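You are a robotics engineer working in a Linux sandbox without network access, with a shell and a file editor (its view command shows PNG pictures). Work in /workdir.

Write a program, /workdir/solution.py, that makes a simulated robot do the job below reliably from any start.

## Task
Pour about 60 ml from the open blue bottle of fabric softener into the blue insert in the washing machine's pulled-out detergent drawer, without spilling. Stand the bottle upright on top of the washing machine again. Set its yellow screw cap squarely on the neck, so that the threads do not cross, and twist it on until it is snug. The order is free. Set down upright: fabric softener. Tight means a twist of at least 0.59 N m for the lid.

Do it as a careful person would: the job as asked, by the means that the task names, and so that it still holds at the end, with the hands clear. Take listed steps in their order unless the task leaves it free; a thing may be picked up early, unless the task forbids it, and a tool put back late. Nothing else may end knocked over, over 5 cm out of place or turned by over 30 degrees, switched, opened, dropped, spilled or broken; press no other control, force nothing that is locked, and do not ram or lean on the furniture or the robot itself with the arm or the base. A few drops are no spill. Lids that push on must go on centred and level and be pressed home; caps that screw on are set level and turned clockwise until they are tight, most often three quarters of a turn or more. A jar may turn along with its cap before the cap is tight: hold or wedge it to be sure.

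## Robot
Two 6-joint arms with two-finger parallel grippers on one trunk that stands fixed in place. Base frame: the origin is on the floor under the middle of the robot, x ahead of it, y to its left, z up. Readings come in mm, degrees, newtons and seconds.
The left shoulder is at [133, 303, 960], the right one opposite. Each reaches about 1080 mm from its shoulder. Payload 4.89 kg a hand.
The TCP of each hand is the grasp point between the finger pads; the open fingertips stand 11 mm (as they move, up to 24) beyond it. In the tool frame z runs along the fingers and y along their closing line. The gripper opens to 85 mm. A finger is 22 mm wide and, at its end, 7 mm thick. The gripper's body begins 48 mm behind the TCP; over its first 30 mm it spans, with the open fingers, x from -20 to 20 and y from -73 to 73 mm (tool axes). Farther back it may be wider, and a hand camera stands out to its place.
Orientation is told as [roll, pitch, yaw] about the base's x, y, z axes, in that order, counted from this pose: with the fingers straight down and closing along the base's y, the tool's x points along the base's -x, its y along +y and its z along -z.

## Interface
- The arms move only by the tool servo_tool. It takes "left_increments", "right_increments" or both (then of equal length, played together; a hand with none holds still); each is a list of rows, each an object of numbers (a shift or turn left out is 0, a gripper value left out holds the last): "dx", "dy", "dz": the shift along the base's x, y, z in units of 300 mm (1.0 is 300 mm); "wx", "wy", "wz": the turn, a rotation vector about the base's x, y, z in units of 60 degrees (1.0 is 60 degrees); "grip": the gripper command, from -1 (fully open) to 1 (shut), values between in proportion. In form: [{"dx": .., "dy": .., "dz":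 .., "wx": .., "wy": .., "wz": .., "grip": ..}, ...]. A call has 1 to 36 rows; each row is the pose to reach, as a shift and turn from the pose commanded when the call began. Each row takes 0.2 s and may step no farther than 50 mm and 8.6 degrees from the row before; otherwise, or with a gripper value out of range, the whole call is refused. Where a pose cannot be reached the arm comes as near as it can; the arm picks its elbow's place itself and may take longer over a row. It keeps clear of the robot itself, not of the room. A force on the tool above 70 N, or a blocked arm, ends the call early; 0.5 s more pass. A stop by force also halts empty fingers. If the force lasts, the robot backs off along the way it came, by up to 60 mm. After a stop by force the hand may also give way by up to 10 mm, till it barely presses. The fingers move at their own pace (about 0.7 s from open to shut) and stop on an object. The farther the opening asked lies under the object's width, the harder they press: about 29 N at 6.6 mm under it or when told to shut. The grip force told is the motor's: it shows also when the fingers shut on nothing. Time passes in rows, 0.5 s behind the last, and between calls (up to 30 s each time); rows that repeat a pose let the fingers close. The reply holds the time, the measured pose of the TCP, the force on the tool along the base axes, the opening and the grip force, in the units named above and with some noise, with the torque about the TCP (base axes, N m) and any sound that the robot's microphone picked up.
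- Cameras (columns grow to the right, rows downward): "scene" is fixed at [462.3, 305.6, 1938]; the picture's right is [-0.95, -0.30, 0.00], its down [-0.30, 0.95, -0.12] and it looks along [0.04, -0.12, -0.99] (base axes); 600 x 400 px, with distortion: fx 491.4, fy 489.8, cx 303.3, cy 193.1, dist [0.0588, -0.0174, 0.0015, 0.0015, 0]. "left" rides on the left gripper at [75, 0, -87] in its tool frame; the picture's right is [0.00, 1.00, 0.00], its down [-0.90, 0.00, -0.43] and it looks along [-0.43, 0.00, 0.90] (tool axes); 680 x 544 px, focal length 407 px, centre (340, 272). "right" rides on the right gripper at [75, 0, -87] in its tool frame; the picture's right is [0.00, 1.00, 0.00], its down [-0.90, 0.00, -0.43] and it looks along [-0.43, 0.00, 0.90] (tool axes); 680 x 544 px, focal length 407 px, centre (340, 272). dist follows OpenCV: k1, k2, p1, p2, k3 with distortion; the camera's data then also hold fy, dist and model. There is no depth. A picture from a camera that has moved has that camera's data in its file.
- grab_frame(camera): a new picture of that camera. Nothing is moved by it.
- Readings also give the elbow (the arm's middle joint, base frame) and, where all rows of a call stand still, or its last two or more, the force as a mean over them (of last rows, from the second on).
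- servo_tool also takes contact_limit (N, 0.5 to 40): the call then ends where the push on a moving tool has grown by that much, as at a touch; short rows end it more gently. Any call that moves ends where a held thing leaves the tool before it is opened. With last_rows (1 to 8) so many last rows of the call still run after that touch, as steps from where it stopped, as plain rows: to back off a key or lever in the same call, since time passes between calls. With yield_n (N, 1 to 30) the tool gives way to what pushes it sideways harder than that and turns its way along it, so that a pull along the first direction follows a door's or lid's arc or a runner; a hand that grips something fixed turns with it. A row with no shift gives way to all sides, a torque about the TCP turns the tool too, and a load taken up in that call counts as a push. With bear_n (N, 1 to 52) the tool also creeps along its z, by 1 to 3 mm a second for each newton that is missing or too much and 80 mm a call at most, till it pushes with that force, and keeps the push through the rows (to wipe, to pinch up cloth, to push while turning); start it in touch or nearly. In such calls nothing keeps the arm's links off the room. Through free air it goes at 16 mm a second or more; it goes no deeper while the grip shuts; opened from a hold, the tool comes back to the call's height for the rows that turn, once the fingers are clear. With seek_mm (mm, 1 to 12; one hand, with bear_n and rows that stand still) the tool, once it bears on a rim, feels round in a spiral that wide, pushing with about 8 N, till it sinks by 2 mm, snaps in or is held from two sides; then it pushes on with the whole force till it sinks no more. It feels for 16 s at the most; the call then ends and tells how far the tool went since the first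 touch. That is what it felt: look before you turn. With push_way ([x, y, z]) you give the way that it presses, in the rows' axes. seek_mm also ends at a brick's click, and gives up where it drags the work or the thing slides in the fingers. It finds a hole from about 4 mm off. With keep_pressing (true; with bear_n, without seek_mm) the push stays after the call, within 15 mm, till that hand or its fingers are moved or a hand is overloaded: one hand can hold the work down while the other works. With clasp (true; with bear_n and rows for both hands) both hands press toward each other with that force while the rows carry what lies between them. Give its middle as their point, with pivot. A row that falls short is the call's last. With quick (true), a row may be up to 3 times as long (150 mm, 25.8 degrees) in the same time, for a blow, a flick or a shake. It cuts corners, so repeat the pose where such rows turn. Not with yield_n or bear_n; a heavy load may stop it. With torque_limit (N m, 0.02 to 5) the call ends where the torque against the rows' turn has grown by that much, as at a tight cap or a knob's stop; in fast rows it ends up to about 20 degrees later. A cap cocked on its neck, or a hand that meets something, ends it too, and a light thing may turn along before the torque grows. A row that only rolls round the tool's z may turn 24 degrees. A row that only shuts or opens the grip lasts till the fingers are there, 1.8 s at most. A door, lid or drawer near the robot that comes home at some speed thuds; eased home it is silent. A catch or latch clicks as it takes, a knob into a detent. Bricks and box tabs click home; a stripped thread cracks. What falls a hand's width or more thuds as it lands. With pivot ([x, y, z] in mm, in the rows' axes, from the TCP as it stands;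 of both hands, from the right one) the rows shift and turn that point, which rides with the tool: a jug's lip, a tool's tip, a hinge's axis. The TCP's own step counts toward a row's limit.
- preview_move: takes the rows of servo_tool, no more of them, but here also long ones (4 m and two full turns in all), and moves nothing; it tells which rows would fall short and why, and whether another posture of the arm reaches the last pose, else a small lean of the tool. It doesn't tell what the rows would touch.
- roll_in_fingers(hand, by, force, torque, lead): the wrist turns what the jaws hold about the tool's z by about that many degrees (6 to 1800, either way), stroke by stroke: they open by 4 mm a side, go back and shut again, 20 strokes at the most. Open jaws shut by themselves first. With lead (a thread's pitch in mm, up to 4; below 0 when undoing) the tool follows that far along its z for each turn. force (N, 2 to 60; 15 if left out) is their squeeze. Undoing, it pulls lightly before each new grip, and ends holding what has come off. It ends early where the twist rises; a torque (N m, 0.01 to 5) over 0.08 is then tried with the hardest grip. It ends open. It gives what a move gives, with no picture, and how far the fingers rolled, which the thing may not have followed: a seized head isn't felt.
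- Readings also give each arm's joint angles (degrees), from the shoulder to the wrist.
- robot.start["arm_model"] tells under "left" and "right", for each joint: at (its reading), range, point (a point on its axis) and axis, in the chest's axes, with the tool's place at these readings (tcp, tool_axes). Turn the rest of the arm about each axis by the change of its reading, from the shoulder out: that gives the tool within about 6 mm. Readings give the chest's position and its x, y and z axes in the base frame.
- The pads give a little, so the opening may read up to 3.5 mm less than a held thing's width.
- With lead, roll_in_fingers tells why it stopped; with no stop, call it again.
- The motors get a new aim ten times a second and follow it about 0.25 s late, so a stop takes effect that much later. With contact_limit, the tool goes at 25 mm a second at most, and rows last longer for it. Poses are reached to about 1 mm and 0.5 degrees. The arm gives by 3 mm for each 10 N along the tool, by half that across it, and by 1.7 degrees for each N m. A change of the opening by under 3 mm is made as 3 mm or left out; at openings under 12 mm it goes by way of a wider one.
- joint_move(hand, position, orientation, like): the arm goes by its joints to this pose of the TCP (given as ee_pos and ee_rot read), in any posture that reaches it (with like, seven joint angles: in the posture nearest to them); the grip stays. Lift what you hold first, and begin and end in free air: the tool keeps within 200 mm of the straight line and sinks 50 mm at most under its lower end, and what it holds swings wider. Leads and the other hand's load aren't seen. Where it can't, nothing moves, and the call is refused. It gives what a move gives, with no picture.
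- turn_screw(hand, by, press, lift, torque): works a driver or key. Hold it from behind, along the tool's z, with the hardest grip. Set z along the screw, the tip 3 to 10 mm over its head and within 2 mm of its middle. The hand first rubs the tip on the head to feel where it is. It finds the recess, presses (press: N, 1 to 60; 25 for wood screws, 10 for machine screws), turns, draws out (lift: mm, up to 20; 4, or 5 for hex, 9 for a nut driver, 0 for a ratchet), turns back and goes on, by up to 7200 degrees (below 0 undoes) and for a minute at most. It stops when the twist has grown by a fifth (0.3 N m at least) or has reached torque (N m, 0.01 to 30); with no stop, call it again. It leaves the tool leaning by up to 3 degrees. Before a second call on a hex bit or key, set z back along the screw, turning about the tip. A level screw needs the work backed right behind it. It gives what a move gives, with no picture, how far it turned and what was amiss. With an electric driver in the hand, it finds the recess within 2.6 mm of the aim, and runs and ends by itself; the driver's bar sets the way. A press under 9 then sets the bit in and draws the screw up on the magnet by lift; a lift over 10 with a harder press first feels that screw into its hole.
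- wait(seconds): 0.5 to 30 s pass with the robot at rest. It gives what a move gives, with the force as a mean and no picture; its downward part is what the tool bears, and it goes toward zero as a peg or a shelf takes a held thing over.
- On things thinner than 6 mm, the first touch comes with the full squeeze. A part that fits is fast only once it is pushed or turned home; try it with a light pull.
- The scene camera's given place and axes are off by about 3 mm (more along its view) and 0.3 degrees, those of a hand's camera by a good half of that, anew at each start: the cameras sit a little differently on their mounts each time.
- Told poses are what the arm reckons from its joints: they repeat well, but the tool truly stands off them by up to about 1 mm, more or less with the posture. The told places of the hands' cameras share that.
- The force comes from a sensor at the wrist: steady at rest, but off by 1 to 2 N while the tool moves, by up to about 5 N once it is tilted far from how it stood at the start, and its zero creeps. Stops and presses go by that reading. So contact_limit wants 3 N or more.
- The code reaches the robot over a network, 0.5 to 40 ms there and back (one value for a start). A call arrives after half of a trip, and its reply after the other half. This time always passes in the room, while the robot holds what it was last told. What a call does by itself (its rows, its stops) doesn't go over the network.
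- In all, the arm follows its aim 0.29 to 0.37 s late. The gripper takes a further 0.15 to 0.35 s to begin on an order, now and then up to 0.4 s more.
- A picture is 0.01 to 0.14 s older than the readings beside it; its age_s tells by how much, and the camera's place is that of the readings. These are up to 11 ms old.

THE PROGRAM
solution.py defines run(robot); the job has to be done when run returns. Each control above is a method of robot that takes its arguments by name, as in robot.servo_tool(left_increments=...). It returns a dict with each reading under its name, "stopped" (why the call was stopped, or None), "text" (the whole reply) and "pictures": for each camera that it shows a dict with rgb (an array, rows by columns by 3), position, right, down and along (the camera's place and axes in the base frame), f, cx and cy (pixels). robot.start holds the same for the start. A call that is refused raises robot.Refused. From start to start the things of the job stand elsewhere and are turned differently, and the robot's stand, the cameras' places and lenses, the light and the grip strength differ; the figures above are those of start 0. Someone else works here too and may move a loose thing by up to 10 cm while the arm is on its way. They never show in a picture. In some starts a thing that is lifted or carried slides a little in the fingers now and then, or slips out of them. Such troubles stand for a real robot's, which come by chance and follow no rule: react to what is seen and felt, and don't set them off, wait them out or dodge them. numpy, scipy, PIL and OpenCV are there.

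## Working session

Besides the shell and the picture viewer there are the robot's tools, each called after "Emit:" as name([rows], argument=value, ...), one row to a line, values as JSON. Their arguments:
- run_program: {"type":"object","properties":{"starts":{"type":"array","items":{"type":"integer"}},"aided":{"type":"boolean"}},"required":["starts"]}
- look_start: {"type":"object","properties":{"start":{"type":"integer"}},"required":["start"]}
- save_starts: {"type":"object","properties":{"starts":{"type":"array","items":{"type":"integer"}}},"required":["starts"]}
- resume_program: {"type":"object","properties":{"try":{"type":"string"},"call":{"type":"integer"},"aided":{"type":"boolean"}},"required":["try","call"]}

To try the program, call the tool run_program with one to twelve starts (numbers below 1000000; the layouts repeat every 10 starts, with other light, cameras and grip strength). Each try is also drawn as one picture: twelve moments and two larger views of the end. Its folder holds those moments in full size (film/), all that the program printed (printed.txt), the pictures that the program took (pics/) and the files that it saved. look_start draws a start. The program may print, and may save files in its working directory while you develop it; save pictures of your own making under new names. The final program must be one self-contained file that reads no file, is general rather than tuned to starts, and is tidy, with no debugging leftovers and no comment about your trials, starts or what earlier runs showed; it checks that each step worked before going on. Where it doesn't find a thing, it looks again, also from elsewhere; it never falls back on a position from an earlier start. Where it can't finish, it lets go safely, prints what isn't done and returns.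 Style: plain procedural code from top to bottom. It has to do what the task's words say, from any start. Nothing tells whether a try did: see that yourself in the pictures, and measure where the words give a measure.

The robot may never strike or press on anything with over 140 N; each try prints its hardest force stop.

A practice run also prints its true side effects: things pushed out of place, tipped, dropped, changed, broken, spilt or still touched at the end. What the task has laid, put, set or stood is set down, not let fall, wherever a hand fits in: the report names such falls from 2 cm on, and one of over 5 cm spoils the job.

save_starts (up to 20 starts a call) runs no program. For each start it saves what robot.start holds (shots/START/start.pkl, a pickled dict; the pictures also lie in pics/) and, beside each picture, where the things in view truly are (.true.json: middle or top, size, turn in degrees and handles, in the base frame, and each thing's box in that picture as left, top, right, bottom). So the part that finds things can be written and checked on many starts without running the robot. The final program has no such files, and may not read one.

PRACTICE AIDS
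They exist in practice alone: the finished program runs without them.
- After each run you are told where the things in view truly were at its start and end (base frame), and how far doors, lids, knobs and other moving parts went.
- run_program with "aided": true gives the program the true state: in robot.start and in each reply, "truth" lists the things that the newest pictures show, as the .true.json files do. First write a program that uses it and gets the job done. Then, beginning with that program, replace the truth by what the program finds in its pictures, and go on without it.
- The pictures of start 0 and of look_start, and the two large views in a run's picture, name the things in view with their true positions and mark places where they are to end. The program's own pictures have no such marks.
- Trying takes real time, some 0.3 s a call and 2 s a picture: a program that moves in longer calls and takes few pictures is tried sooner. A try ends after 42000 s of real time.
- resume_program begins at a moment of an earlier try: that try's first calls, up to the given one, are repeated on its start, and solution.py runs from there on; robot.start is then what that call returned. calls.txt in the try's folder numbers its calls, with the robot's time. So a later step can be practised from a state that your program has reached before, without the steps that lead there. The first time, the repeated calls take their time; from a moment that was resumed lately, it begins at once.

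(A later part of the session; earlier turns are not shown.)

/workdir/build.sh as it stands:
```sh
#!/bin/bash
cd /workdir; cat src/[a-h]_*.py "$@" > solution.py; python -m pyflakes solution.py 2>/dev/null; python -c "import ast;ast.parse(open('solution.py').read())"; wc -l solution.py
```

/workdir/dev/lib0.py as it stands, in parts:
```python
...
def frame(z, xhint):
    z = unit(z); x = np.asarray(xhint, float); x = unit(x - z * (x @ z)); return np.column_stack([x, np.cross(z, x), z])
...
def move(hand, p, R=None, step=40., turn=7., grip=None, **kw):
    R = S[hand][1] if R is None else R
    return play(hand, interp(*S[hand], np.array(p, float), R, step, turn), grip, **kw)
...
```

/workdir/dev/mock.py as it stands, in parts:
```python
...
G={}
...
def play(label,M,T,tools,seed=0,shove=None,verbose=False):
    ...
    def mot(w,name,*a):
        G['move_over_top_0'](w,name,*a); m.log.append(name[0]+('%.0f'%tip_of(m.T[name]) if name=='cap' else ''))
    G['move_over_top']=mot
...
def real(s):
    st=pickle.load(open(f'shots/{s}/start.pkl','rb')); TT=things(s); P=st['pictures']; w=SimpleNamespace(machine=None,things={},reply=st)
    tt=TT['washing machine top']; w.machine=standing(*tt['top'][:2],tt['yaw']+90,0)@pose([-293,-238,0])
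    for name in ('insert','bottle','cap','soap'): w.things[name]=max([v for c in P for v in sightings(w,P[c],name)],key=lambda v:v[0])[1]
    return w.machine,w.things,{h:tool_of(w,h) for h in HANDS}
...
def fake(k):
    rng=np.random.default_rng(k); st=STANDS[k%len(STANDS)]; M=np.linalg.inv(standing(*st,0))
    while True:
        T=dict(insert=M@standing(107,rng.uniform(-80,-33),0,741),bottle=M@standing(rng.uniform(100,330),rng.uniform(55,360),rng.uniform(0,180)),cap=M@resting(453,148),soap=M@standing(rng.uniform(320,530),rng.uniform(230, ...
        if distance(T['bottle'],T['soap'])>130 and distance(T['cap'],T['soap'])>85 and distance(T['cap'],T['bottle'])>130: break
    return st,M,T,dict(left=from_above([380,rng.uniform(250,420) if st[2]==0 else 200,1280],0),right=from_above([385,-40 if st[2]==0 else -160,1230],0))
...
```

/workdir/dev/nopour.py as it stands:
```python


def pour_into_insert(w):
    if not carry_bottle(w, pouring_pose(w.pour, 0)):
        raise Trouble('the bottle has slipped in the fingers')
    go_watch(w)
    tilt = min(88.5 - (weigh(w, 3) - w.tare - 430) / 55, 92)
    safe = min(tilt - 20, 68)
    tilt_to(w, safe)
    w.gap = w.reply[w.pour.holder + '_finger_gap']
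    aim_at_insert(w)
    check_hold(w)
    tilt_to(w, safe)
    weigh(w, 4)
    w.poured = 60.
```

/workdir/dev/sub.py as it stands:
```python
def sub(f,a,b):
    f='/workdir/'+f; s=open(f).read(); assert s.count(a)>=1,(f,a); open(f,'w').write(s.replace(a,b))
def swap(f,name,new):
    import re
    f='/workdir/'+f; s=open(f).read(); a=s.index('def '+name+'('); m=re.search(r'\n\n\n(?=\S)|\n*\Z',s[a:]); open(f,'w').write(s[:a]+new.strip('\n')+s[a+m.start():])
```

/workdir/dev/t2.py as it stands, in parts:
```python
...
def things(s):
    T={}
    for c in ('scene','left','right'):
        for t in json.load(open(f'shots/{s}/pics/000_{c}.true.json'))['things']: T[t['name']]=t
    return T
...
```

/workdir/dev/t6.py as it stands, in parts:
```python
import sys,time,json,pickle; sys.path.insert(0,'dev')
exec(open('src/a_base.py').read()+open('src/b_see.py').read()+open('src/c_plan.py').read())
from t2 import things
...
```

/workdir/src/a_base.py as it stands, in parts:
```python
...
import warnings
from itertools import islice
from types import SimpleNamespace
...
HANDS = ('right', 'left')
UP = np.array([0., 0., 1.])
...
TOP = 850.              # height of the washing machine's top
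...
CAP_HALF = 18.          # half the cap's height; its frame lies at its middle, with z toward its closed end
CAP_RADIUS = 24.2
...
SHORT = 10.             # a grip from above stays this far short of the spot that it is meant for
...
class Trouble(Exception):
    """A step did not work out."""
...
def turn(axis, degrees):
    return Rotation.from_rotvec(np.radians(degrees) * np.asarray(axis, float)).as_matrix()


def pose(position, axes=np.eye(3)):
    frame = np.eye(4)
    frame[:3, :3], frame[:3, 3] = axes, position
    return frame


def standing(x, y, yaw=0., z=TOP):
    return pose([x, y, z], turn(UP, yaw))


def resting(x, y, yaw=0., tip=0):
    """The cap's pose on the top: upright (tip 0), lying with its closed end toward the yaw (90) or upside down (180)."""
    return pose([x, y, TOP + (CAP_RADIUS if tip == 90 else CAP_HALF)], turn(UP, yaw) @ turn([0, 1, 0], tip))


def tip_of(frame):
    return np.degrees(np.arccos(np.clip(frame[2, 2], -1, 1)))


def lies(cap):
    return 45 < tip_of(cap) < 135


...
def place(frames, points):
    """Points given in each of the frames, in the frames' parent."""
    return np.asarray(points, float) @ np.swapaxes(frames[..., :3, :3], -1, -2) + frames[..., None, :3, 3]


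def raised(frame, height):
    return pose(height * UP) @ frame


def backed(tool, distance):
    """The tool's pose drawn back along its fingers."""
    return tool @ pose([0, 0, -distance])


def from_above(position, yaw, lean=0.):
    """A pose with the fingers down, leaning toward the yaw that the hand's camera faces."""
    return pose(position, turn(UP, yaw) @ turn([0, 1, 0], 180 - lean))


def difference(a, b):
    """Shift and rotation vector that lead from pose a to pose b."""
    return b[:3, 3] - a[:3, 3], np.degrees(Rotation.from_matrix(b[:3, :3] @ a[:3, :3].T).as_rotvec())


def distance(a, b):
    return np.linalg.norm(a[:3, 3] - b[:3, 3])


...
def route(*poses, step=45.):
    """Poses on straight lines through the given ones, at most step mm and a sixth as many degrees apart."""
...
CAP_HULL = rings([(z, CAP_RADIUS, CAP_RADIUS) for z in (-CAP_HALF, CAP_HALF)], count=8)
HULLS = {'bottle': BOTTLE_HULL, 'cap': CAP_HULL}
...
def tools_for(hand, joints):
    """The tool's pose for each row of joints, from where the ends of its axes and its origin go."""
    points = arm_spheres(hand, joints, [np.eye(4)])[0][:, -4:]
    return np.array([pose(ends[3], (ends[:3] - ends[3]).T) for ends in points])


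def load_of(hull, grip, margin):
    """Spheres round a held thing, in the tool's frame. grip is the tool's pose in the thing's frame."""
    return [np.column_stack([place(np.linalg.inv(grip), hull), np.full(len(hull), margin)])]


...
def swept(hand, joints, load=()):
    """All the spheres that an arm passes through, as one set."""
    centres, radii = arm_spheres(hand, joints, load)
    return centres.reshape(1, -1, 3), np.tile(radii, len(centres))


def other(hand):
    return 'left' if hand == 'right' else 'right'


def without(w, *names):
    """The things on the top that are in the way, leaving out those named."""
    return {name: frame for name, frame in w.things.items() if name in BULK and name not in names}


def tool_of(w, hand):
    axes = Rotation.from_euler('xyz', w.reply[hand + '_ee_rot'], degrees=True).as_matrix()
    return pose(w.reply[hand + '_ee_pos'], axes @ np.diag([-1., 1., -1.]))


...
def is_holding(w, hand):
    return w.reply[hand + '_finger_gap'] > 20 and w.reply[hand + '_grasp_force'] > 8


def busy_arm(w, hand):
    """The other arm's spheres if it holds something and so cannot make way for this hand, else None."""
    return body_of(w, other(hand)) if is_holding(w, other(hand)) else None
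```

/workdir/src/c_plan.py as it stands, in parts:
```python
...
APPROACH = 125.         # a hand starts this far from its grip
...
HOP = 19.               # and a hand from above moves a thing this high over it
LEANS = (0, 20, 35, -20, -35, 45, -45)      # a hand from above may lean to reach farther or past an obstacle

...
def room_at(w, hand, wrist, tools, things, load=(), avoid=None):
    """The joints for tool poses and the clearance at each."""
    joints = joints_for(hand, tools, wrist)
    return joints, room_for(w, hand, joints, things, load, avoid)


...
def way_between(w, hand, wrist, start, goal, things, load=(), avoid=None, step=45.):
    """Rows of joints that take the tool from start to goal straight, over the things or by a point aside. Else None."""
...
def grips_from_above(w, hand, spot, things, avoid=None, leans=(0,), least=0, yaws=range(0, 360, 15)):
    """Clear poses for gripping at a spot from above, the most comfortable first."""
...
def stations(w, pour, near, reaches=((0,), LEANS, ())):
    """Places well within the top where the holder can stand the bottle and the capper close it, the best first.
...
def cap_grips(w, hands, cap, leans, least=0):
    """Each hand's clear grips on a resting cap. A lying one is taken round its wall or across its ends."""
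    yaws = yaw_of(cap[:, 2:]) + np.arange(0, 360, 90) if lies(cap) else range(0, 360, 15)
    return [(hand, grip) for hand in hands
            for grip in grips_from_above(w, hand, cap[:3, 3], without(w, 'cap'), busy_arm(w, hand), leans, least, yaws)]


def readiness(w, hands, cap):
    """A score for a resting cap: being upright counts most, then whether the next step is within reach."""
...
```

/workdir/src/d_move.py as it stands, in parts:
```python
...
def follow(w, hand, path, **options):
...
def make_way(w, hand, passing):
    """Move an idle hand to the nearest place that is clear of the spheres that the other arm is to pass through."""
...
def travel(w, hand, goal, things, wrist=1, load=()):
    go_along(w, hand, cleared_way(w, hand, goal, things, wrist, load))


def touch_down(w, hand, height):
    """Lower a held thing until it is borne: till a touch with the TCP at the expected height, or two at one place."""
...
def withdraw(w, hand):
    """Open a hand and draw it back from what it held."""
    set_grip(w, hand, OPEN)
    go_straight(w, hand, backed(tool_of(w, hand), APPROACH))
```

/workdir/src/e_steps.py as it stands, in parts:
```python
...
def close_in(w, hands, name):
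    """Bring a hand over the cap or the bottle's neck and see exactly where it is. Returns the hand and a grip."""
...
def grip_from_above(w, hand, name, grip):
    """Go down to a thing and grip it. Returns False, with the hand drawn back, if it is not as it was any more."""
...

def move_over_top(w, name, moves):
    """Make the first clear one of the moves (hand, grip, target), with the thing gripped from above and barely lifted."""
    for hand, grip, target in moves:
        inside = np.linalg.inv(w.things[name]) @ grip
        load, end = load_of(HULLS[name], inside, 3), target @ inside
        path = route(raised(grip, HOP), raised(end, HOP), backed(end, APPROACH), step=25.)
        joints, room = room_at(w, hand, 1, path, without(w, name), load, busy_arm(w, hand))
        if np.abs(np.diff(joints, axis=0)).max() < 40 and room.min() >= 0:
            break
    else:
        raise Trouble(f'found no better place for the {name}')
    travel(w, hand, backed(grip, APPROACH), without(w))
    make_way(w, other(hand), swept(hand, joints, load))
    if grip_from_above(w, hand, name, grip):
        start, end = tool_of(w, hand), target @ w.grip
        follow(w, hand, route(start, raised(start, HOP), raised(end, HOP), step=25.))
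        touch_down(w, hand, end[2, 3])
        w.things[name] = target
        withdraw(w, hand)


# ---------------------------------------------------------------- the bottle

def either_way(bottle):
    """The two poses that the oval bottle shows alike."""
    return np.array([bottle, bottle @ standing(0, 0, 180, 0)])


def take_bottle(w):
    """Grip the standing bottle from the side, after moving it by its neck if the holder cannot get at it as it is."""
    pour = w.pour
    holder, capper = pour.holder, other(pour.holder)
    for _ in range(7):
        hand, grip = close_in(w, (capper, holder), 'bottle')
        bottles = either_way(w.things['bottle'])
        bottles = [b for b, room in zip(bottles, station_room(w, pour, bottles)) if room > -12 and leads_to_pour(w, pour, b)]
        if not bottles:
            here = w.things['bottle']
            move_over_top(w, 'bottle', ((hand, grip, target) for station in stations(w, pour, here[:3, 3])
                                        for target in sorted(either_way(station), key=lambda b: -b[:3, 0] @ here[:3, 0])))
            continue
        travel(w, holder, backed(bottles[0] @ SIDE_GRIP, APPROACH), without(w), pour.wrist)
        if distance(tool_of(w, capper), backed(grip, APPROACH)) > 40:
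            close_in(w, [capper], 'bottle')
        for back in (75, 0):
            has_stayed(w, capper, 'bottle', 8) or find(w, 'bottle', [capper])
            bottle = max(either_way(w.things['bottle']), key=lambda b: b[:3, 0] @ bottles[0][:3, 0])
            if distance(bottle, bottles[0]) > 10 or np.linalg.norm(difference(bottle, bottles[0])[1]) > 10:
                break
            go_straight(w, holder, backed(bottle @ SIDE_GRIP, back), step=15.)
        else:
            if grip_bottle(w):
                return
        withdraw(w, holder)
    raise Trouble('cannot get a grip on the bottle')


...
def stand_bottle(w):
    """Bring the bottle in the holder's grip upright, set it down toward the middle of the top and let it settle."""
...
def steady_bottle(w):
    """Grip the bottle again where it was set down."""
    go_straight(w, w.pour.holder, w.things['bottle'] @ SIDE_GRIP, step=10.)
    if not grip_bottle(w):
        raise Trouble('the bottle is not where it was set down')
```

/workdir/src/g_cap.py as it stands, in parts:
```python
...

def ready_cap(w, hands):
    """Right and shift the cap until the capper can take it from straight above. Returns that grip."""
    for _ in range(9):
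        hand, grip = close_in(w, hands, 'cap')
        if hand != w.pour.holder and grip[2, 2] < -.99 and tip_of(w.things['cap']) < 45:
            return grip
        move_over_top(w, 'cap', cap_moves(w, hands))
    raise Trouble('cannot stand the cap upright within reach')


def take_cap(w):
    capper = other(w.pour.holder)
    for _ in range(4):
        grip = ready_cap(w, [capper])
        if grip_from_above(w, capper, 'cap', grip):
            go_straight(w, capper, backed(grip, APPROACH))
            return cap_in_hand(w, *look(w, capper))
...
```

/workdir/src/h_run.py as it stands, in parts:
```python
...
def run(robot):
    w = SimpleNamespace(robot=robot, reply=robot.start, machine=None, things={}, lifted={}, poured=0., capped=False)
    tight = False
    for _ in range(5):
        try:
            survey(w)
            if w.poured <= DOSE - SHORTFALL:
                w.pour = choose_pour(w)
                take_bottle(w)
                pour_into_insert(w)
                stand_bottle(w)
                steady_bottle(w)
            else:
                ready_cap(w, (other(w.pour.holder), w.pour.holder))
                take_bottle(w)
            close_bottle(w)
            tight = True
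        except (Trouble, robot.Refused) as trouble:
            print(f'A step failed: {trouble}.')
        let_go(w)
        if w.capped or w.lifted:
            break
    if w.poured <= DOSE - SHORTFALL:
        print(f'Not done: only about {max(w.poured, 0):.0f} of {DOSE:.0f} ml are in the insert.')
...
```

```bash
cd /workdir; cat > dev/dbg1.py <<'EOF'
import sys,os; sys.path.insert(0,'dev')
import mock; from mock import *
cm=G['cap_moves']
def cap_moves_(w,hands):
    mv=cm(w,hands); Mi=np.linalg.inv(w.machine); cap=w.things['cap']; things=without(w,'cap')
    spots = place(w.machine, [[x, y, TOP + CAP_HALF] for x in range(120, 481, 60) for y in range(120, 361, 80)])
    spots = [spot for spot in spots if all(np.hypot(*(spot - frame[:3, 3])[:2]) > 118 for frame in things.values())]
    print(' cap',(Mi@cap)[:2,3],cap[:2,3],'tip %.0f axis %s'%(tip_of(cap),(cap[:3,2]*100)),'things',{k:(Mi@v)[:2,3] for k,v in things.items()},'hands',hands,'spots',len(spots),'moves',len(mv),'grips',{h:[(l,len(cap_grips(w,[h],cap,(l,)))) for l in LEANS if cap_grips(w,[h],cap,(l,))] for h in hands})
    seen=set()
    for hand,grip,target in mv:
        key=(hand,tuple((Mi@target)[:2,3].round(-1)),round(tip_of(target)))
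        if key in seen: continue
        seen.add(key)
        if len(seen)>5: break
        inside=np.linalg.inv(cap)@grip; load,end=load_of(CAP_HULL,inside,3),target@inside
        path=route(raised(grip,HOP),raised(end,HOP),backed(end,APPROACH),step=25.); j,room=room_at(w,hand,1,path,things,load,busy_arm(w,hand))
        print('    ',key,'axis',target[:3,2]*100,'score',readiness(w,hands,target),'room',room.min().round(),room.argmin(),len(room),'jump',np.abs(np.diff(j,axis=0)).max().round())
    return mv
G['cap_moves']=cap_moves_
k=int(sys.argv[2])
if sys.argv[1]=='real': play(k,*real(k%20),seed=k,shove=[None,None,'bottle','cap'][k//10%4])
else: st,*a=fake(k); play((k,st),*a,seed=k,shove=[None,'bottle','cap'][k//12%3])
EOF
python dev/dbg1.py real 2 | cut -c1-420; DROPS=1 python dev/dbg1.py real 3 | cut -c1-420 | head -20; DROPS=1 python dev/dbg1.py real 6 | cut -c1-420 | head -24
```

```text
 cap [450. 136.] [801. 216.] tip 0 axis [  0.   0. 100.] things {'bottle': array([250., 156.]), 'soap': array([438., 230.])} hands ['left'] spots 13 moves 22 grips {'left': [(20, 1)]}
     ('left', (np.float64(180.0), np.float64(280.0)), 0) axis [ -0.  -0. 100.] score 2 room -55.0 9 27 jump 6.0
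     ('left', (np.float64(120.0), np.float64(280.0)), 0) axis [ -0.  -0. 100.] score 2 room -55.0 10 30 jump 6.0
     ('left', (np.float64(240.0), np.float64(280.0)), 0) axis [ -0.   0. 100.] score 2 room -58.0 15 47 jump 5.0
     ('left', (np.float64(480.0), np.float64(360.0)), 0) axis [ -0.  -0. 100.] score 0 room -42.0 7 22 jump 5.0
     ('left', (np.float64(360.0), np.float64(360.0)), 0) axis [ -0.  -0. 100.] score 0 room -46.0 7 23 jump 4.0
 cap [451. 138.] [801. 217.] tip 0 axis [  0.   0. 100.] things {'bottle': array([253., 151.]), 'soap': array([442., 233.])} hands ('left', 'right') spots 14 moves 182 grips {'left': [(20, 1)], 'right': [(20, 3), (35, 5), (-20, 1), (-35, 4), (45, 4), (-45, 4)]}
     ('right', (np.float64(480.0), np.float64(120.0)), 0) axis [  0.   0. 100.] score 2 room 16.0 0 10 jump 4.0
     ('right', (np.float64(180.0), np.float64(280.0)), 0) axis [ -0.  -0. 100.] score 2 room -55.0 8 27 jump 3.0
     ('right', (np.float64(120.0), np.float64(120.0)), 0) axis [ -0.  -0. 100.] score 2 room -44.0 11 28 jump 5.0
     ('right', (np.float64(120.0), np.float64(200.0)), 0) axis [ -0.  -0. 100.] score 2 room -55.0 10 29 jump 4.0
     ('right', (np.float64(120.0), np.float64(280.0)), 0) axis [ -0.  -0. 100.] score 2 room -55.0 9 30 jump 3.0
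2 t 299 cpu 12 looks 21 ('right', 30, 1, -1, 868) station [253. 163.] 30 ml 59 worst (-8.5, 'left', 'servo', array([ 823.,  241., 1039.]), 193) ['A step failed: found no better place for the cap.', 'c0', 'Done: about 59 ml'] 
 cap [514. 162.] [911. 236.] tip 90 axis [-99.  13.   0.] things {'bottle': array([246., 194.]), 'soap': array([511., 324.])} hands ('left', 'right') spots 14 moves 0 grips {'left': [], 'right': []}
 cap [514. 161.] [910. 236.] tip 90 axis [-99.  13.   0.] things {'bottle': array([248., 198.]), 'soap': array([512., 334.])} hands ('left', 'right') spots 14 moves 0 grips {'left': [], 'right': []}
 cap [517. 163.] [913. 237.] tip 90 axis [-99.  13.   0.] things {'bottle': array([249., 193.]), 'soap': array([511., 329.])} hands ('left', 'right') spots 14 moves 0 grips {'left': [], 'right': []}
 cap [515. 162.] [911. 237.] tip 90 axis [-99.  13.   0.] things {'bottle': array([256., 184.]), 'soap': array([510., 341.])} hands ('left', 'right') spots 15 moves 0 grips {'left': [], 'right': []}
3 t 227 cpu 6 looks 25 ('right', 30, 1, -1, 868) station [249. 195.] -150 ml 58 worst (-0.0, 'right', 'servo', array([637., 262., 960.]), 185) ['b', 'DROP u514 v164 tip90 soap171 bot267', 'A step failed: found no better place for the cap.', 'A step failed: found no better place for the cap.', 'A step failed: found no better place for the cap.', 'A step failed: found no better place for the cap.', 'Not done: the cap i
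 cap [586. 126.] [989. 205.] tip 90 axis [-92.  39.   0.] things {'bottle': array([244., 195.]), 'soap': array([521., 335.])} hands ('left', 'right') spots 14 moves 55 grips {'left': [(20, 1), (-20, 1)], 'right': []}
     ('left', (np.float64(120.0), np.float64(120.0)), 90) axis [-100.    0.    0.] score -1 room -53.0 11 37 jump 5.0
     ('left', (np.float64(120.0), np.float64(200.0)), 90) axis [-100.    0.    0.] score -1 room -65.0 10 37 jump 5.0
     ('left', (np.float64(240.0), np.float64(360.0)), 90) axis [-87. -50.   0.] score -1 room -65.0 11 34 jump 5.0
     ('left', (np.float64(120.0), np.float64(280.0)), 90) axis [-100.    0.    0.] score -1 room -65.0 10 38 jump 5.0
     ('left', (np.float64(180.0), np.float64(360.0)), 90) axis [-87. -50.   0.] score -1 room -65.0 11 37 jump 5.0
 cap [481. 120.] [884. 199.] tip 90 axis [  0. 100.   0.] things {'bottle': array([244., 195.]), 'soap': array([521., 335.])} hands ('left', 'right') spots 14 moves 116 grips {'left': [(0, 3), (20, 1), (-20, 1)], 'right': []}
     ('left', (np.float64(120.0), np.float64(120.0)), 90) axis [-50.  87.   0.] score -1 room -33.0 14 30 jump 5.0
     ('left', (np.float64(120.0), np.float64(280.0)), 90) axis [-100.    0.    0.] score -1 room -55.0 16 41 jump 4.0
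     ('left', (np.float64(120.0), np.float64(200.0)), 90) axis [-87. -50.   0.] score -1 room -55.0 25 53 jump 4.0
     ('left', (np.float64(240.0), np.float64(360.0)), 90) axis [-87. -50.   0.] score -1 room -37.0 15 53 jump 4.0
     ('left', (np.float64(180.0), np.float64(360.0)), 90) axis [-87. -50.   0.] score -1 room -41.0 14 53 jump 4.0
 cap [480. 200.] [883. 279.] tip 90 axis [  0. 100.   0.] things {'bottle': array([244., 195.]), 'soap': array([521., 335.])} hands ('left', 'right') spots 14 moves 60 grips {'left': [(0, 2)], 'right': []}
     ('left', (np.float64(120.0), np.float64(120.0)), 90) axis [-50.  87.   0.] score -1 room -55.0 14 31 jump 4.0
     ('left', (np.float64(120.0), np.float64(280.0)), 90) axis [-100.    0.    0.] score -1 room -55.0 17 41 jump 4.0
     ('left', (np.float64(120.0), np.float64(200.0)), 90) axis [-87. -50.   0.] score -1 room -55.0 22 53 jump 4.0
     ('left', (np.float64(480.0), np.float64(200.0)), 90) axis [ -0. 100.   0.] score -2 room 16.0 0 8 jump 3.0
 cap [481. 199.] [884. 278.] tip 90 axis [ -0. 100.   0.] things {'bottle': array([244., 195.]), 'soap': array([521., 335.])} hands ('left', 'right') spots 14 moves 60 grips {'left': [(0, 2)], 'right': []}
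     ('left', (np.float64(120.0), np.float64(120.0)), 90) axis [-50.  87.   0.] score -1 room -55.0 14 31 jump 5.0
     ('left', (np.float64(120.0), np.float64(280.0)), 90) axis [-100.   -0.    0.] score -1 room -55.0 17 41 jump 4.0
     ('left', (np.float64(120.0), np.float64(200.0)), 90) axis [-87. -50.   0.] score -1 room -55.0 22 53 jump 4.0
     ('left', (np.float64(480.0), np.float64(200.0)), 90) axis [ -0. 100.   0.] score -2 room 16.0 0 8 jump 3.0
 cap [480. 198.] [883. 277.] tip 90 axis [ -0. 100.   0.] things {'bottle': array([244., 195.]), 'soap': array([521., 335.])} hands ('left', 'right') spots 14 moves 60 grips {'left': [(0, 2)], 'right': []}
     ('left', (np.float64(120.0), np.float64(120.0)), 90) axis [-50.  87.   0.] score -1 room -55.0 14 31 jump 4.0
```

```bash
cd /workdir; cat > dev/dbg2.py <<'EOF'
import sys,os; sys.path.insert(0,'dev')
import mock; from mock import *
M,T,tools=real(3)
w=SimpleNamespace(machine=M,things={})
cap=resting(911,236,172,90); things=dict(bottle=M@standing(246,194,-150),soap=M@standing(511,324))
for hand in HANDS:
  for lean in LEANS:
    grips=backed(np.array([from_above(cap[:3,3],y,lean) for y in 172+np.arange(0,360,90)]),SHORT)
    j,r=room_at(w,hand,1,grips,things); r0=room_at(w,hand,1,grips,{})[1]; r1=room_at(w,hand,1,backed(grips,125),things)[1]; r2=room_at(w,hand,1,grips,dict(soap=things['soap']))[1]
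    print(hand,lean,'all',r,'none',r0,'soap only',r2,'approach',r1,'roll',j[:,5], 'other wrist',room_at(w,hand,-1,grips,things)[1])
EOF
python dev/dbg2.py
```

```text
right 0 all [-1000. -1000. -1000. -1000.] none [-1000. -1000. -1000. -1000.] soap only [-1000. -1000. -1000. -1000.] approach [-1000. -1000. -1000. -1000.] roll [-142.  128.   38.  -52.] other wrist [-1000. -1000. -1000. -1000.]
right 20 all [-1000. -1000. -1000. -1000.] none [-1000. -1000. -1000. -1000.] soap only [-1000. -1000. -1000. -1000.] approach [-1000. -1000. -1000. -1000.] roll [-146.  134.   40.  -54.] other wrist [-1000. -1000. -1000. -1000.]
right 35 all [-1000. -1000. -1000. -1000.] none [-1000. -1000. -1000. -1000.] soap only [-1000. -1000. -1000. -1000.] approach [-1000. -1000. -1000. -1000.] roll [-151.  140.   38.  -53.] other wrist [-1000. -1000. -1000. -1000.]
right -20 all [-1000. -1000. -1000. -1000.] none [-1000. -1000. -1000. -1000.] soap only [-1000. -1000. -1000. -1000.] approach [-1000. -1000. -1000. -1000.] roll [-140.  126.   34.  -46.] other wrist [-1000. -1000. -1000. -1000.]
right -35 all [-1000. -1000. -1000. -1000.] none [-1000. -1000. -1000. -1000.] soap only [-1000. -1000. -1000. -1000.] approach [-1000. -1000. -1000. -1000.] roll [-142.  127.   29.  -40.] other wrist [-1000. -1000. -1000. -1000.]
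right 45 all [-1000. -1000. -1000. -1000.] none [-1000. -1000. -1000. -1000.] soap only [-1000. -1000. -1000. -1000.] approach [-1000. -1000. -1000.   -30.] roll [-155.  145.   35.  -51.] other wrist [-1000. -1000. -1000. -1000.]
right -45 all [-1000. -1000. -1000. -1000.] none [-1000. -1000. -1000. -1000.] soap only [-1000. -1000. -1000. -1000.] approach [-1000.   -30. -1000. -1000.] roll [-145.  129.   25.  -35.] other wrist [-1000. -1000. -1000. -1000.]
left 0 all [-16.   4.  17.  17.] none [-16.  17.  17.  17.] soap only [-16.   4.  17.  17.] approach [-31. -31. -31. -31.] roll [175. -95.  -5.  85.] other wrist [-1000. -1000. -1000. -1000.]
left 20 all [-1000.   -25.   -43.   -31.] none [-1000.    17.    17.    17.] soap only [-1000.   -25.    17.    17.] approach [-1000.   -13.    10. -1000.] roll [ 176. -101.   -5.   91.] other wrist [-1000. -1000. -1000. -1000.]
left 35 all [-1000.   -34.   -65.   -60.] none [-1000.     0.    16.    16.] soap only [-1000.   -34.    16.    16.] approach [-1000.   -62.   -54. -1000.] roll [ 177. -107.   -5.   96.] other wrist [-1000. -1000.   -41. -1000.]
left -20 all [  -43.   -31. -1000.    15.] none [  -15.    17. -1000.    17.] soap only [  -15.    17. -1000.    15.] approach [  -15. -1000. -1000.   -13.] roll [175. -89.  -4.  79.] other wrist [-1000. -1000. -1000. -1000.]
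left -35 all [  -65.   -60. -1000.   -34.] none [  -16.    16. -1000.     0.] soap only [  -16.    16. -1000.   -34.] approach [  -54. -1000. -1000.   -62.] roll [175. -84.  -3.  73.] other wrist [  -41. -1000. -1000. -1000.]
left 45 all [-1000.   -54.   -65.   -54.] none [-1000.   -29.     8.     1.] soap only [-1000.   -54.     8.     1.] approach [-1000.  -106.   -48. -1000.] roll [ 177. -112.   -4.  100.] other wrist [-1000. -1000.   -40. -1000.]
left -45 all [  -65.   -54. -1000.   -54.] none [  -18.     1. -1000.   -29.] soap only [  -18.     1. -1000.   -54.] approach [  -48. -1000. -1000.  -106.] roll [176. -80.  -3.  68.] other wrist [  -40. -1000. -1000. -1000.]
```

```bash
cd /workdir; python - <<'EOF'
import sys; sys.path.insert(0,'dev')
from sub import *
swap('src/c_plan.py','cap_moves','''
def free_spots(w, name):
    """Points well within the top that have room round them for the named thing."""
    spots = place(w.machine, [[x, y, TOP] for x in range(120, 481, 60) for y in range(120, 361, 80)])
    return [spot for spot in spots
            if all(np.hypot(*(spot - frame[:3, 3])[:2]) > 118 for frame in without(w, name).values())]


def cap_moves(w, hands):
    """Moves (hand, grip, target) of the cap that leave it readier than it is, the best first.

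    A hand that takes the cap leaning by 45 degrees and sets it down leaning the other way gives it a quarter turn.
    """
    cap, things, scores, moves = w.things['cap'], without(w, 'cap'), {}, []
    now = readiness(w, hands, cap)
    for hand in hands:
        shifts = [(lean, lean) for lean in LEANS if cap_grips(w, [hand], cap, (lean,))][:2]
        for lean, end_lean in shifts + ([(45, -45), (-45, 45)] if tip_of(cap) > 45 else []):
            ends = [end for spot in free_spots(w, 'cap') for end in grips_from_above(
                w, hand, spot + CAP_HALF * UP, things, busy_arm(w, hand), (end_lean,), 0, range(0, 360, 30))]
            for (_, grip), end in product(cap_grips(w, [hand], cap, (lean,))[:4], ends):
                target = end @ np.linalg.inv(grip) @ cap
                target[2, 3] = TOP + (CAP_RADIUS if lies(target) else CAP_HALF)
                key = tuple(target[:3, 2:].round(1).flat)
                if key not in scores:
                    scores[key] = readiness(w, hands, target)
                if scores[key] > now:
                    effort = np.linalg.norm(difference(grip, end), axis=1) @ [1, 2] + 3 * abs(lean)
                    moves.append((effort - 2000 * scores[key], hand, grip, target))
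    return [move[1:] for move in sorted(moves, key=lambda move: move[0])]


def out_of_the_way(w, hands):
    """Places for the bottle, those first that leave the hands the most grips on the cap."""
    def grips_left(bottle):
        imagined = SimpleNamespace(**{**vars(w), 'things': dict(w.things, bottle=bottle)})
        return len(cap_grips(imagined, hands, w.things['cap'], LEANS))

    places = [pose(spot, w.things['bottle'][:3, :3]) for spot in free_spots(w, 'bottle')]
    return sorted((bottle for bottle in places if distance(bottle, w.things['bottle']) > 70), key=grips_left, reverse=True)
''')
sub('src/a_base.py','from itertools import islice','from itertools import islice, product')
swap('src/e_steps.py','move_over_top','''
def move_over_top(w, name, moves):
    """Try the first clear one of the moves (hand, grip, target) from above. Returns False if none is clear.

    The thing is barely lifted. Only the cap may be taken higher, to get past something.
    """
    things = without(w, name)
    for hand, grip, target in islice(moves, 200):
        inside = np.linalg.inv(w.things[name]) @ grip
        load, end, avoid = load_of(HULLS[name], inside, 3), target @ inside, busy_arm(w, hand)
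        if room_at(w, hand, 1, [raised(end, HOP), backed(end, APPROACH)], things, load, avoid)[1].min() < 0:
            continue
        way = way_between(w, hand, 1, raised(grip, HOP), raised(end, HOP), things, load, avoid, 25.)
        if way is not None and (name == 'cap' or np.ptp(tools_for(hand, way)[:, 2, 3]) < 5):
            break
    else:
        return False
    travel(w, hand, backed(grip, APPROACH), without(w))
    make_way(w, other(hand), swept(hand, way, load))
    if grip_from_above(w, hand, name, grip):
        follow(w, hand, np.concatenate([route(tool_of(w, hand), raised(grip, HOP), step=10.), tools_for(hand, way)]))
        touch_down(w, hand, (target @ w.grip)[2, 3])
        w.things[name] = target
        withdraw(w, hand)
    return True
''')
sub('src/e_steps.py','''            here = w.things['bottle']
            move_over_top(w, 'bottle', ((hand, grip, target) for station in stations(w, pour, here[:3, 3])
                                        for target in sorted(either_way(station), key=lambda b: -b[:3, 0] @ here[:3, 0])))
            continue
''','''            here = w.things['bottle']
            targets = (target for station in stations(w, pour, here[:3, 3])
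                       for target in sorted(either_way(station), key=lambda b: -b[:3, 0] @ here[:3, 0]))
            if not move_over_top(w, 'bottle', ((hand, grip, target) for target in targets)):
                raise Trouble('found no better place for the bottle')
            continue
''')
swap('src/g_cap.py','ready_cap','''
def ready_cap(w, hands):
    """Right and shift the cap until the capper can take it from straight above. Returns that grip."""
    for _ in range(9):
        hand, grip = close_in(w, hands, 'cap')
        if hand != w.pour.holder and grip[2, 2] < -.99 and tip_of(w.things['cap']) < 45:
            return grip
        if move_over_top(w, 'cap', cap_moves(w, hands)):
            continue
        if is_holding(w, w.pour.holder):
            break
        hand, grip = close_in(w, hands, 'bottle')
        if not move_over_top(w, 'bottle', [(hand, grip, target) for target in out_of_the_way(w, hands)]):
            break
    raise Trouble('cannot stand the cap upright within reach')
''')
sub('dev/mock.py',"G['move_over_top_0'](w,name,*a); m.log.append(name[0]+('%.0f'%tip_of(m.T[name]) if name=='cap' else ''))","r=G['move_over_top_0'](w,name,*a); m.log.append(name[0]+(('%.0f'%tip_of(m.T[name]) if name=='cap' else '') if r else '-')); return r")
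sub('dev/mock.py',"play(k,*real(k%20),seed=k,shove=[None,None,'bottle','cap'][k//10%4])","play(k,*real(k%20),seed=k,shove=None if DROPS else [None,None,'bottle','cap'][k//10%4])")
EOF
cat > dev/many.sh <<'EOF'
#!/bin/bash
# many.sh mode a b : runs the mock on two processors
cd /workdir; m=$(( ($2+$3)/2 )); export OMP_NUM_THREADS=1 OPENBLAS_NUM_THREADS=1
python dev/mock.py $1 $2 $m > /tmp/m1.txt 2>&1 & python dev/mock.py $1 $m $3 > /tmp/m2.txt 2>&1; wait
cat /tmp/m1.txt /tmp/m2.txt | sed -e "s/A step failed: //g; s/array//; s/'//g; s/  */ /g; s/Done: about/OK/" | cut -c1-${4:-330}
EOF
chmod +x dev/many.sh; ./build.sh dev/trace.py dev/nopour.py; DROPS=1 timeout 570 dev/many.sh real 0 40
```

```text
1486 solution.py
0 t 345 cpu 8 looks 42 (right, 60, 1, -1, 868) station [214. 231.] 60 ml 56 worst (-12.0, right, servo, ([516., 226., 960.]), 276) [b, DROP u556 v173 tip90 soap241 bot347, c90, c0, cannot reach the cap., cannot reach the cap., cannot reach the cap., cannot reach the cap., Not done: the cap is not screwed on tight.] 
1 t 400 cpu 9 looks 27 (right, 45, 1, -1, 868) station [252. 199.] 45 ml 59 worst (-3.1, left, servo, ([ 829., 281., 1009.]), 226) [DROP u459 v226 tip180 soap178 bot209, c90, c90, c0, OK 59 ml] 
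2 t 362 cpu 13 looks 33 (right, 30, 1, -1, 868) station [253. 163.] 30 ml 59 worst (-8.5, left, servo, ([ 823., 241., 1039.]), 193) [c-, cannot stand the cap upright within reach., c0, DROP u423 v79 tip0 soap158 bot189, c0, OK 59 ml] 
3 t 354 cpu 9 looks 29 (right, 30, 1, -1, 868) station [120. 122.] -150 ml 58 worst (-0.0, right, servo, ([507., 189., 960.]), 350) [b, DROP u514 v164 tip90 soap171 bot267, c-, b, c90, c0, OK 58 ml] 
4 t 397 cpu 9 looks 44 (right, 30, 1, -1, 868) station [251. 192.] -150 ml 59 worst (-12.0, right, servo, ([565., 215., 960.]), 397) [b, DROP u419 v195 tip180 soap172 bot168, c90, c90, c0, cannot reach the cap., cannot reach the cap., cannot reach the cap., cannot reach the cap., Not done: the cap is not screwed on tight.] 
5 t 370 cpu 9 looks 27 (right, 45, 1, -1, 868) station [247. 201.] 45 ml 57 worst (-13.4, right, joint, ([499., 142., 932.]), 230) [b, DROP u431 v224 tip90 soap152 bot185, c90, c0, OK 57 ml] 
6 t 336 cpu 8 looks 41 (right, 30, 1, -1, 868) station [256. 199.] 30 ml 59 worst (-12.0, right, servo, ([569., 223., 960.]), 335) [b, DROP u592 v133 tip90 soap217 bot342, c90, c0, cannot reach the cap., cannot reach the cap., cannot reach the cap., cannot reach the cap., Not done: the cap is not screwed on tight.] 
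7 t 329 cpu 7 looks 26 (left, 270, 1, -1, 868) station [295. 196.] 165 ml 55 worst (-0.0, left, servo, ([639., -44., 960.]), 326) [b, DROP u484 v205 tip90 soap141 bot189, c90, c0, OK 55 ml] 
8 t 311 cpu 6 looks 24 (right, 150, -1, 1, 884) station [ 94. 130.] 150 ml 59 worst (-1.8, right, servo, ([ 331., -118., 890.]), 118) [b, DROP u459 v142 tip90 soap263 bot365, c0, OK 59 ml] 
9 t 363 cpu 8 looks 26 (right, 45, 1, -1, 868) station [211. 232.] -135 ml 59 worst (-9.1, left, servo, ([ 441., 423., 1276.]), 1) [b, DROP u365 v142 tip90 soap223 bot178, c90, c0, OK 59 ml] 
10 t 397 cpu 9 looks 28 (right, 60, 1, -1, 868) station [253. 200.] 60 ml 59 worst (-2.3, right, servo, ([ 617., 179., 1064.]), 309) [b, DROP u506 v139 tip180 soap240 bot260, c90, c90, c0, OK 59 ml] 
11 t 340 cpu 9 looks 24 (right, 45, 1, -1, 868) station [250. 201.] 45 ml 59 worst (-8.2, right, servo, ([607., 237., 985.]), 139) [DROP u474 v234 tip90 soap182 bot226, c90, c0, OK 59 ml] 
12 t 422 cpu 17 looks 32 (right, 60, 1, -1, 868) station [245. 162.] 60 ml 59 worst (-11.4, left, servo, ([460., 200., 896.]), 331) [c-, cannot stand the cap upright within reach., DROP u380 v52 tip180 soap195 bot174, c90, c90, c0, c0, OK 59 ml] 
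13 t 350 cpu 8 looks 47 (right, 30, 1, -1, 868) station [210. 196.] -150 ml 58 worst (-9.7, left, servo, ([517., 357., 933.]), 281) [b, DROP u446 v148 tip90 soap199 bot241, c90, c0, "the arms are in each others way.", "the arms are in each others way.", "the arms are in each others way.", "the arms are in each others way.", Not 
14 t 352 cpu 10 looks 42 (right, 45, 1, -1, 868) station [252. 202.] -135 ml 57 worst (-11.3, right, servo, ([597., 223., 960.]), 313) [b, DROP u489 v121 tip180 soap271 bot250, c90, c0, cannot reach the cap., cannot reach the cap., cannot reach the cap., cannot reach the cap., Not done: the cap is not screwed on tight.] 
15 t 366 cpu 10 looks 27 (right, 45, 1, -1, 868) station [124. 120.] -135 ml 56 worst (-16.4, right, servo, ([342., 108., 884.]), 220) [DROP u397 v300 tip90 soap82 bot213, c-, b, c90, c0, OK 56 ml] 
16 t 409 cpu 9 looks 28 (right, 60, 1, -1, 876) station [249. 192.] 60 ml 60 worst (-13.6, right, servo, ([560., 167., 918.]), 277) [b, DROP u532 v161 tip90 soap178 bot285, c90, c0, c0, OK 60 ml] 
17 t 281 cpu 5 looks 22 (left, -45, 1, -1, 868) station [287. 197.] 180 ml 58 worst (-3.1, left, servo, ([ 203., -209., 877.]), 88) [b, DROP u532 v130 tip0 soap214 bot255, OK 58 ml] 
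18 t 312 cpu 7 looks 25 (right, 150, -1, 1, 884) station [ 92. 132.] -30 ml 58 worst (-0.1, right, servo, ([ 327., -118., 892.]), 118) [b, DROP u410 v135 tip90 soap268 bot318, c0, OK 58 ml] 
19 t 362 cpu 9 looks 41 (right, 45, 1, -1, 868) station [248. 201.] 45 ml 56 worst (-11.5, right, servo, ([543., 221., 960.]), 341) [b, DROP u438 v276 tip90 soap76 bot205, c90, c0, cannot reach the cap., cannot reach the cap., cannot reach the cap., cannot reach the cap., Not done: the cap is not screwed on tight.] 
20 t 406 cpu 8 looks 28 (right, 60, 1, -1, 868) station [246. 194.] 60 ml 58 worst (-10.6, right, servo, ([590., 258., 960.]), 165) [b, DROP u417 v136 tip180 soap206 bot180, c90, c90, c0, OK 58 ml] 
21 t 314 cpu 8 looks 22 (right, 45, 1, -1, 868) station [246. 197.] 45 ml 57 worst (-5.1, right, servo, ([585., 262., 985.]), 135) [DROP u524 v115 tip90 soap301 bot290, c0, OK 57 ml] 
22 t 404 cpu 9 looks 28 (right, 30, 1, -1, 868) station [255. 197.] 30 ml 58 worst (-6.3, right, servo, ([ 529., -133., 877.]), 59) [DROP u534 v295 tip180 soap111 bot296, c180, c90, c90, c0, OK 58 ml] 
23 t 315 cpu 7 looks 39 (right, 45, 1, -1, 868) station [252. 201.] -135 ml 56 worst (-11.1, right, servo, ([605., 230., 960.]), 267) [b, DROP u548 v56 tip0 soap282 bot329, c0, cannot reach the cap., cannot reach the cap., cannot reach the cap., cannot reach the cap., Not done: the cap is not screwed on tight.] 
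24 t 374 cpu 8 looks 26 (right, 45, 1, -1, 868) station [245. 202.] 45 ml 59 worst (-6.4, right, servo, ([ 610., -123., 877.]), 86) [b, DROP u496 v289 tip90 soap178 bot266, c90, c0, OK 59 ml] 
25 t 1043 cpu 23 looks 130 (right, 45, 1, -1, 868) station [118. 214.] 45 ml 58 worst (-15.0, right, servo, ([486., 135., 960.]), 402) [b, DROP u572 v204 tip90 soap278 bot326, c-, b, c-, b, c-, b, c-, b, c-, b, c-, b, c-, b, c-, b, c-, b, cannot stand the cap upright within reach., c-, b, c-, b, c-, b, c-, b, c-, b, c-, b, c-, b
26 t 365 cpu 9 looks 48 (right, 30, 1, -1, 876) station [360. 291.] 30 ml 58 worst (-5.3, right, servo, ([ 574., -124., 883.]), 80) [b, DROP u181 v291 tip90 soap349 bot111, c-, b, c0, c-, cannot stand the cap upright within reach., c-, cannot stand the cap upright within reach., c-, cannot stand the cap upright within reach., c-
27 t 332 cpu 7 looks 27 (left, 270, 1, -1, 868) station [254. 196.] -180 ml 56 worst (-0.0, left, servo, ([609., -16., 960.]), 329) [b, DROP u470 v192 tip90 soap154 bot215, c90, c0, OK 56 ml] 
28 t 303 cpu 7 looks 25 (right, 150, -1, 1, 884) station [ 85. 128.] 150 ml 58 worst (-0.7, right, servo, ([ 331., -119., 891.]), 73) [b, DROP u322 v60 tip90 soap366 bot246, c0, OK 58 ml] 
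29 t 282 cpu 6 looks 23 (right, 45, 1, -1, 868) station [210. 236.] -135 ml 59 worst (-9.5, left, servo, ([ 441., 423., 1276.]), 1) [b, DROP u429 v255 tip0 soap93 bot220, OK 59 ml] 
30 t 419 cpu 9 looks 29 (right, 60, 1, -1, 868) station [256. 198.] 60 ml 59 worst (-8.6, left, servo, ([468., 198., 895.]), 326) [b, DROP u340 v85 tip90 soap257 bot141, c90, c0, c0, OK 59 ml] 
31 t 332 cpu 8 looks 24 (right, 45, 1, -1, 868) station [211. 203.] 45 ml 58 worst (-8.1, left, servo, ([ 163., 26., 1112.]), 144) [DROP u488 v53 tip90 soap330 bot315, c90, c0, OK 58 ml] 
32 t 393 cpu 17 looks 34 (right, 60, 1, -1, 876) station [252. 154.] 60 ml 58 worst (-4.6, left, servo, ([805., 219., 917.]), 175) [c-, cannot stand the cap upright within reach., DROP u492 v151 tip180 soap99 bot240, c90, c90, c0, OK 58 ml] 
33 t 366 cpu 8 looks 27 (right, 45, 1, -1, 868) station [212. 205.] -135 ml 57 worst (-4.6, right, servo, ([ 625., -125., 876.]), 127) [b, DROP u506 v217 tip90 soap120 bot294, c90, c0, OK 57 ml] 
34 t 370 cpu 8 looks 29 (right, 30, 1, -1, 868) station [122. 127.] -150 ml 57 worst (-0.4, left, servo, ([819., 271., 897.]), 259) [b, DROP u517 v186 tip90 soap244 bot306, c-, b, c90, c0, OK 57 ml] 
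35 t 331 cpu 8 looks 25 (right, 45, 1, -1, 868) station [210. 200.] -135 ml 59 worst (-10.1, right, joint, ([500., 144., 933.]), 198) [DROP u454 v181 tip90 soap204 bot244, c90, c0, OK 59 ml] 
36 t 338 cpu 9 looks 42 (right, 30, 1, -1, 884) station [250. 194.] 30 ml 59 worst (-12.0, right, servo, ([563., 218., 960.]), 320) [b, DROP u316 v155 tip90 soap276 bot77, c90, c0, cannot reach the cap., cannot reach the cap., cannot reach the cap., cannot reach the cap., Not done: the cap is not screwed on tight.] 
37 t 314 cpu 6 looks 25 (left, -45, 1, -1, 868) station [284. 200.] 180 ml 57 worst (-6.3, left, servo, ([ 203., -209., 877.]), 130) [b, DROP u566 v51 tip90 soap299 bot319, c0, OK 57 ml] 
38 t 329 cpu 9 looks 26 (right, 150, -1, 1, 884) station [ 94. 126.] -30 ml 58 worst (-0.7, right, servo, ([ 324., -120., 891.]), 73) [b, DROP u515 v99 tip90 soap311 bot422, c90, c0, OK 58 ml] 
39 t 310 cpu 7 looks 39 (right, 45, 1, -1, 868) station [218. 232.] 45 ml 58 worst (-12.0, right, servo, ([496., 236., 960.]), 309) [b, DROP u312 v108 tip90 soap287 bot155, c0, cannot reach the cap., cannot reach the cap., cannot reach the cap., cannot reach the cap., Not done: the cap is not screwed on tight.] 
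```

```bash
cd /workdir; python - <<'EOF'
import sys; sys.path.insert(0,'dev')
from sub import *
sub('src/h_run.py','''                pour_into_insert(w)
                stand_bottle(w)
                steady_bottle(w)
            else:
                ready_cap(w, (other(w.pour.holder), w.pour.holder))
                take_bottle(w)
''','''                pour_into_insert(w)
            else:
                ready_cap(w, (other(w.pour.holder), w.pour.holder))
                take_bottle(w)
            stand_bottle(w)
            steady_bottle(w)
''')
sub('dev/dbg1.py',"shove=[None,None,'bottle','cap'][k//10%4])","shove=None if DROPS else [None,None,'bottle','cap'][k//10%4])")
EOF
./build.sh dev/trace.py dev/nopour.py; DROPS=1 timeout 570 dev/many.sh real 0 40 | grep -v " OK " ; for k in 25 26; do DROPS=1 python dev/dbg1.py real $k | cut -c1-330 | head -16; done
```

```text
1486 solution.py
25 t 1043 cpu 22 looks 130 (right, 45, 1, -1, 868) station [118. 214.] 45 ml 58 worst (-15.0, right, servo, ([486., 135., 960.]), 402) [b, DROP u572 v204 tip90 soap278 bot326, c-, b, c-, b, c-, b, c-, b, c-, b, c-, b, c-, b, c-, b, c-, b, cannot stand the cap upright within reach., c-, b, c-, b, c-, b, c-, b, c-, b, c-, b, c-, b
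 cap [575. 189.] [920. 276.] tip 90 axis [-99.  16.   0.] things {'bottle': array([247., 157.]), 'soap': array([327., 316.])} hands ('left', 'right') spots 14 moves 0 grips {'left': [], 'right': []}
 cap [575. 190.] [920. 277.] tip 90 axis [-99.  16.   0.] things {'bottle': array([120., 120.]), 'soap': array([327., 316.])} hands ('left', 'right') spots 16 moves 0 grips {'left': [], 'right': []}
 cap [575. 190.] [919. 277.] tip 90 axis [-99.  16.   0.] things {'bottle': array([120., 200.]), 'soap': array([327., 316.])} hands ('left', 'right') spots 14 moves 0 grips {'left': [], 'right': []}
 cap [575. 189.] [919. 276.] tip 90 axis [-99.  16.   0.] things {'bottle': array([120., 120.]), 'soap': array([327., 316.])} hands ('left', 'right') spots 16 moves 0 grips {'left': [], 'right': []}
 cap [574. 190.] [919. 277.] tip 90 axis [-99.  16.   0.] things {'bottle': array([120., 200.]), 'soap': array([327., 316.])} hands ('left', 'right') spots 14 moves 0 grips {'left': [], 'right': []}
 cap [575. 190.] [919. 276.] tip 90 axis [-99.  16.   0.] things {'bottle': array([120., 120.]), 'soap': array([327., 316.])} hands ('left', 'right') spots 16 moves 0 grips {'left': [], 'right': []}
 cap [574. 188.] [919. 275.] tip 90 axis [-99.  16.   0.] things {'bottle': array([120., 200.]), 'soap': array([327., 316.])} hands ('left', 'right') spots 14 moves 0 grips {'left': [], 'right': []}
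 cap [574. 188.] [919. 275.] tip 90 axis [-99.  16.   0.] things {'bottle': array([120., 120.]), 'soap': array([327., 316.])} hands ('left', 'right') spots 16 moves 0 grips {'left': [], 'right': []}
 cap [574. 189.] [919. 276.] tip 90 axis [-99.  16.   0.] things {'bottle': array([120., 200.]), 'soap': array([327., 316.])} hands ('left', 'right') spots 14 moves 0 grips {'left': [], 'right': []}
 cap [574. 191.] [919. 278.] tip 90 axis [-99.  16.   0.] things {'bottle': array([119., 126.]), 'soap': array([330., 324.])} hands ('left', 'right') spots 16 moves 0 grips {'left': [], 'right': []}
 cap [574. 190.] [919. 277.] tip 90 axis [-99.  16.   0.] things {'bottle': array([120., 200.]), 'soap': array([330., 324.])} hands ('left', 'right') spots 14 moves 0 grips {'left': [], 'right': []}
 cap [573. 189.] [918. 276.] tip 90 axis [-99.  16.   0.] things {'bottle': array([120., 120.]), 'soap': array([330., 324.])} hands ('left', 'right') spots 16 moves 0 grips {'left': [], 'right': []}
 cap [576. 189.] [921. 276.] tip 90 axis [-99.  16.   0.] things {'bottle': array([120., 200.]), 'soap': array([330., 324.])} hands ('left', 'right') spots 14 moves 0 grips {'left': [], 'right': []}
 cap [574. 189.] [919. 275.] tip 90 axis [-99.  16.   0.] things {'bottle': array([120., 120.]), 'soap': array([330., 324.])} hands ('left', 'right') spots 16 moves 0 grips {'left': [], 'right': []}
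 cap [575. 189.] [919. 276.] tip 90 axis [-99.  16.   0.] things {'bottle': array([120., 200.]), 'soap': array([330., 324.])} hands ('left', 'right') spots 14 moves 0 grips {'left': [], 'right': []}
 cap [574. 190.] [919. 276.] tip 90 axis [-99.  16.   0.] things {'bottle': array([120., 120.]), 'soap': array([330., 324.])} hands ('left', 'right') spots 16 moves 0 grips {'left': [], 'right': []}
 cap [182. 280.] [578. 364.] tip 90 axis [ 49. -87.   0.] things {'bottle': array([248., 191.]), 'soap': array([526., 326.])} hands ('left', 'right') spots 14 moves 0 grips {'left': [], 'right': []}
 cap [183. 279.] [579. 363.] tip 90 axis [ 49. -87.   0.] things {'bottle': array([360., 280.]), 'soap': array([526., 326.])} hands ('left', 'right') spots 17 moves 260 grips {'left': [(0, 4), (20, 2), (35, 2), (-20, 2), (-35, 2), (45, 2), (-45, 2)], 'right': [(20, 1), (35, 2), (-20, 1), (-35, 2), (45, 2), (-45, 2)]}
     ('right', (np.float64(180.0), np.float64(280.0)), 0) axis [ -0.   0. 100.] score 2 room 5.0 19 48 jump 3.0
     ('left', (np.float64(180.0), np.float64(280.0)), 0) axis [ -0.  -0. 100.] score 2 room -27.0 28 54 jump 358.0
     ('right', (np.float64(180.0), np.float64(200.0)), 0) axis [ -0.   0. 100.] score 2 room 0.0 39 44 jump 4.0
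     ('left', (np.float64(240.0), np.float64(200.0)), 0) axis [ -0.   0. 100.] score 2 room 5.0 17 44 jump 5.0
     ('right', (np.float64(120.0), np.float64(280.0)), 0) axis [ -0.   0. 100.] score 2 room 5.0 19 48 jump 3.0
26 t 385 cpu 8 looks 29 ('right', 30, 1, -1, 876) station [328. 240.] 30 ml 58 worst (-5.3, 'right', 'servo', array([ 574., -124.,  883.]), 80) ['b', 'DROP u181 v291 tip90 soap349 bot111', 'c-', 'b', 'c0', 'Done: about 58 ml'] 
```

```bash
cd /workdir; python - <<'EOF'
import sys; sys.path.insert(0,'dev')
from sub import *
sub('src/c_plan.py','LEANS = (0, 20, 35, -20, -35, 45, -45)      # a hand','LEANS = (0, 10, -10, 20, -20, 35, -35, 45, -45)     # a hand')
EOF
./build.sh dev/trace.py dev/nopour.py; DROPS=1 timeout 570 dev/many.sh real 20 110 > /tmp/o.txt;  grep -c " OK " /tmp/o.txt; grep -v " OK " /tmp/o.txt; grep -E "worst \(-(1[5-9]|[2-9][0-9])" /tmp/o.txt
```

```text
1486 solution.py
89
105 t 208 cpu 7 looks 22 (right, 45, 1, -1, 868) station [253. 204.] 45 ml 56 worst (-8.9, right, servo, ([593., 270., 985.]), 155) [b, DROP u383 v354 tip0 soap57 bot198, cannot reach the cap., cannot reach the cap., cannot reach the cap., cannot reach the cap., Not done: the cap is not screwed on tight.] 
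72 t 423 cpu 14 looks 32 (right, 30, 1, -1, 876) station [295. 128.] 45 ml 58 worst (-26.0, right, joint, ([ 66., 220., 949.]), 273) [c-, cannot stand the cap upright within reach., c0, DROP u129 v56 tip90 soap361 bot256, c0, OK 58 ml] 
```

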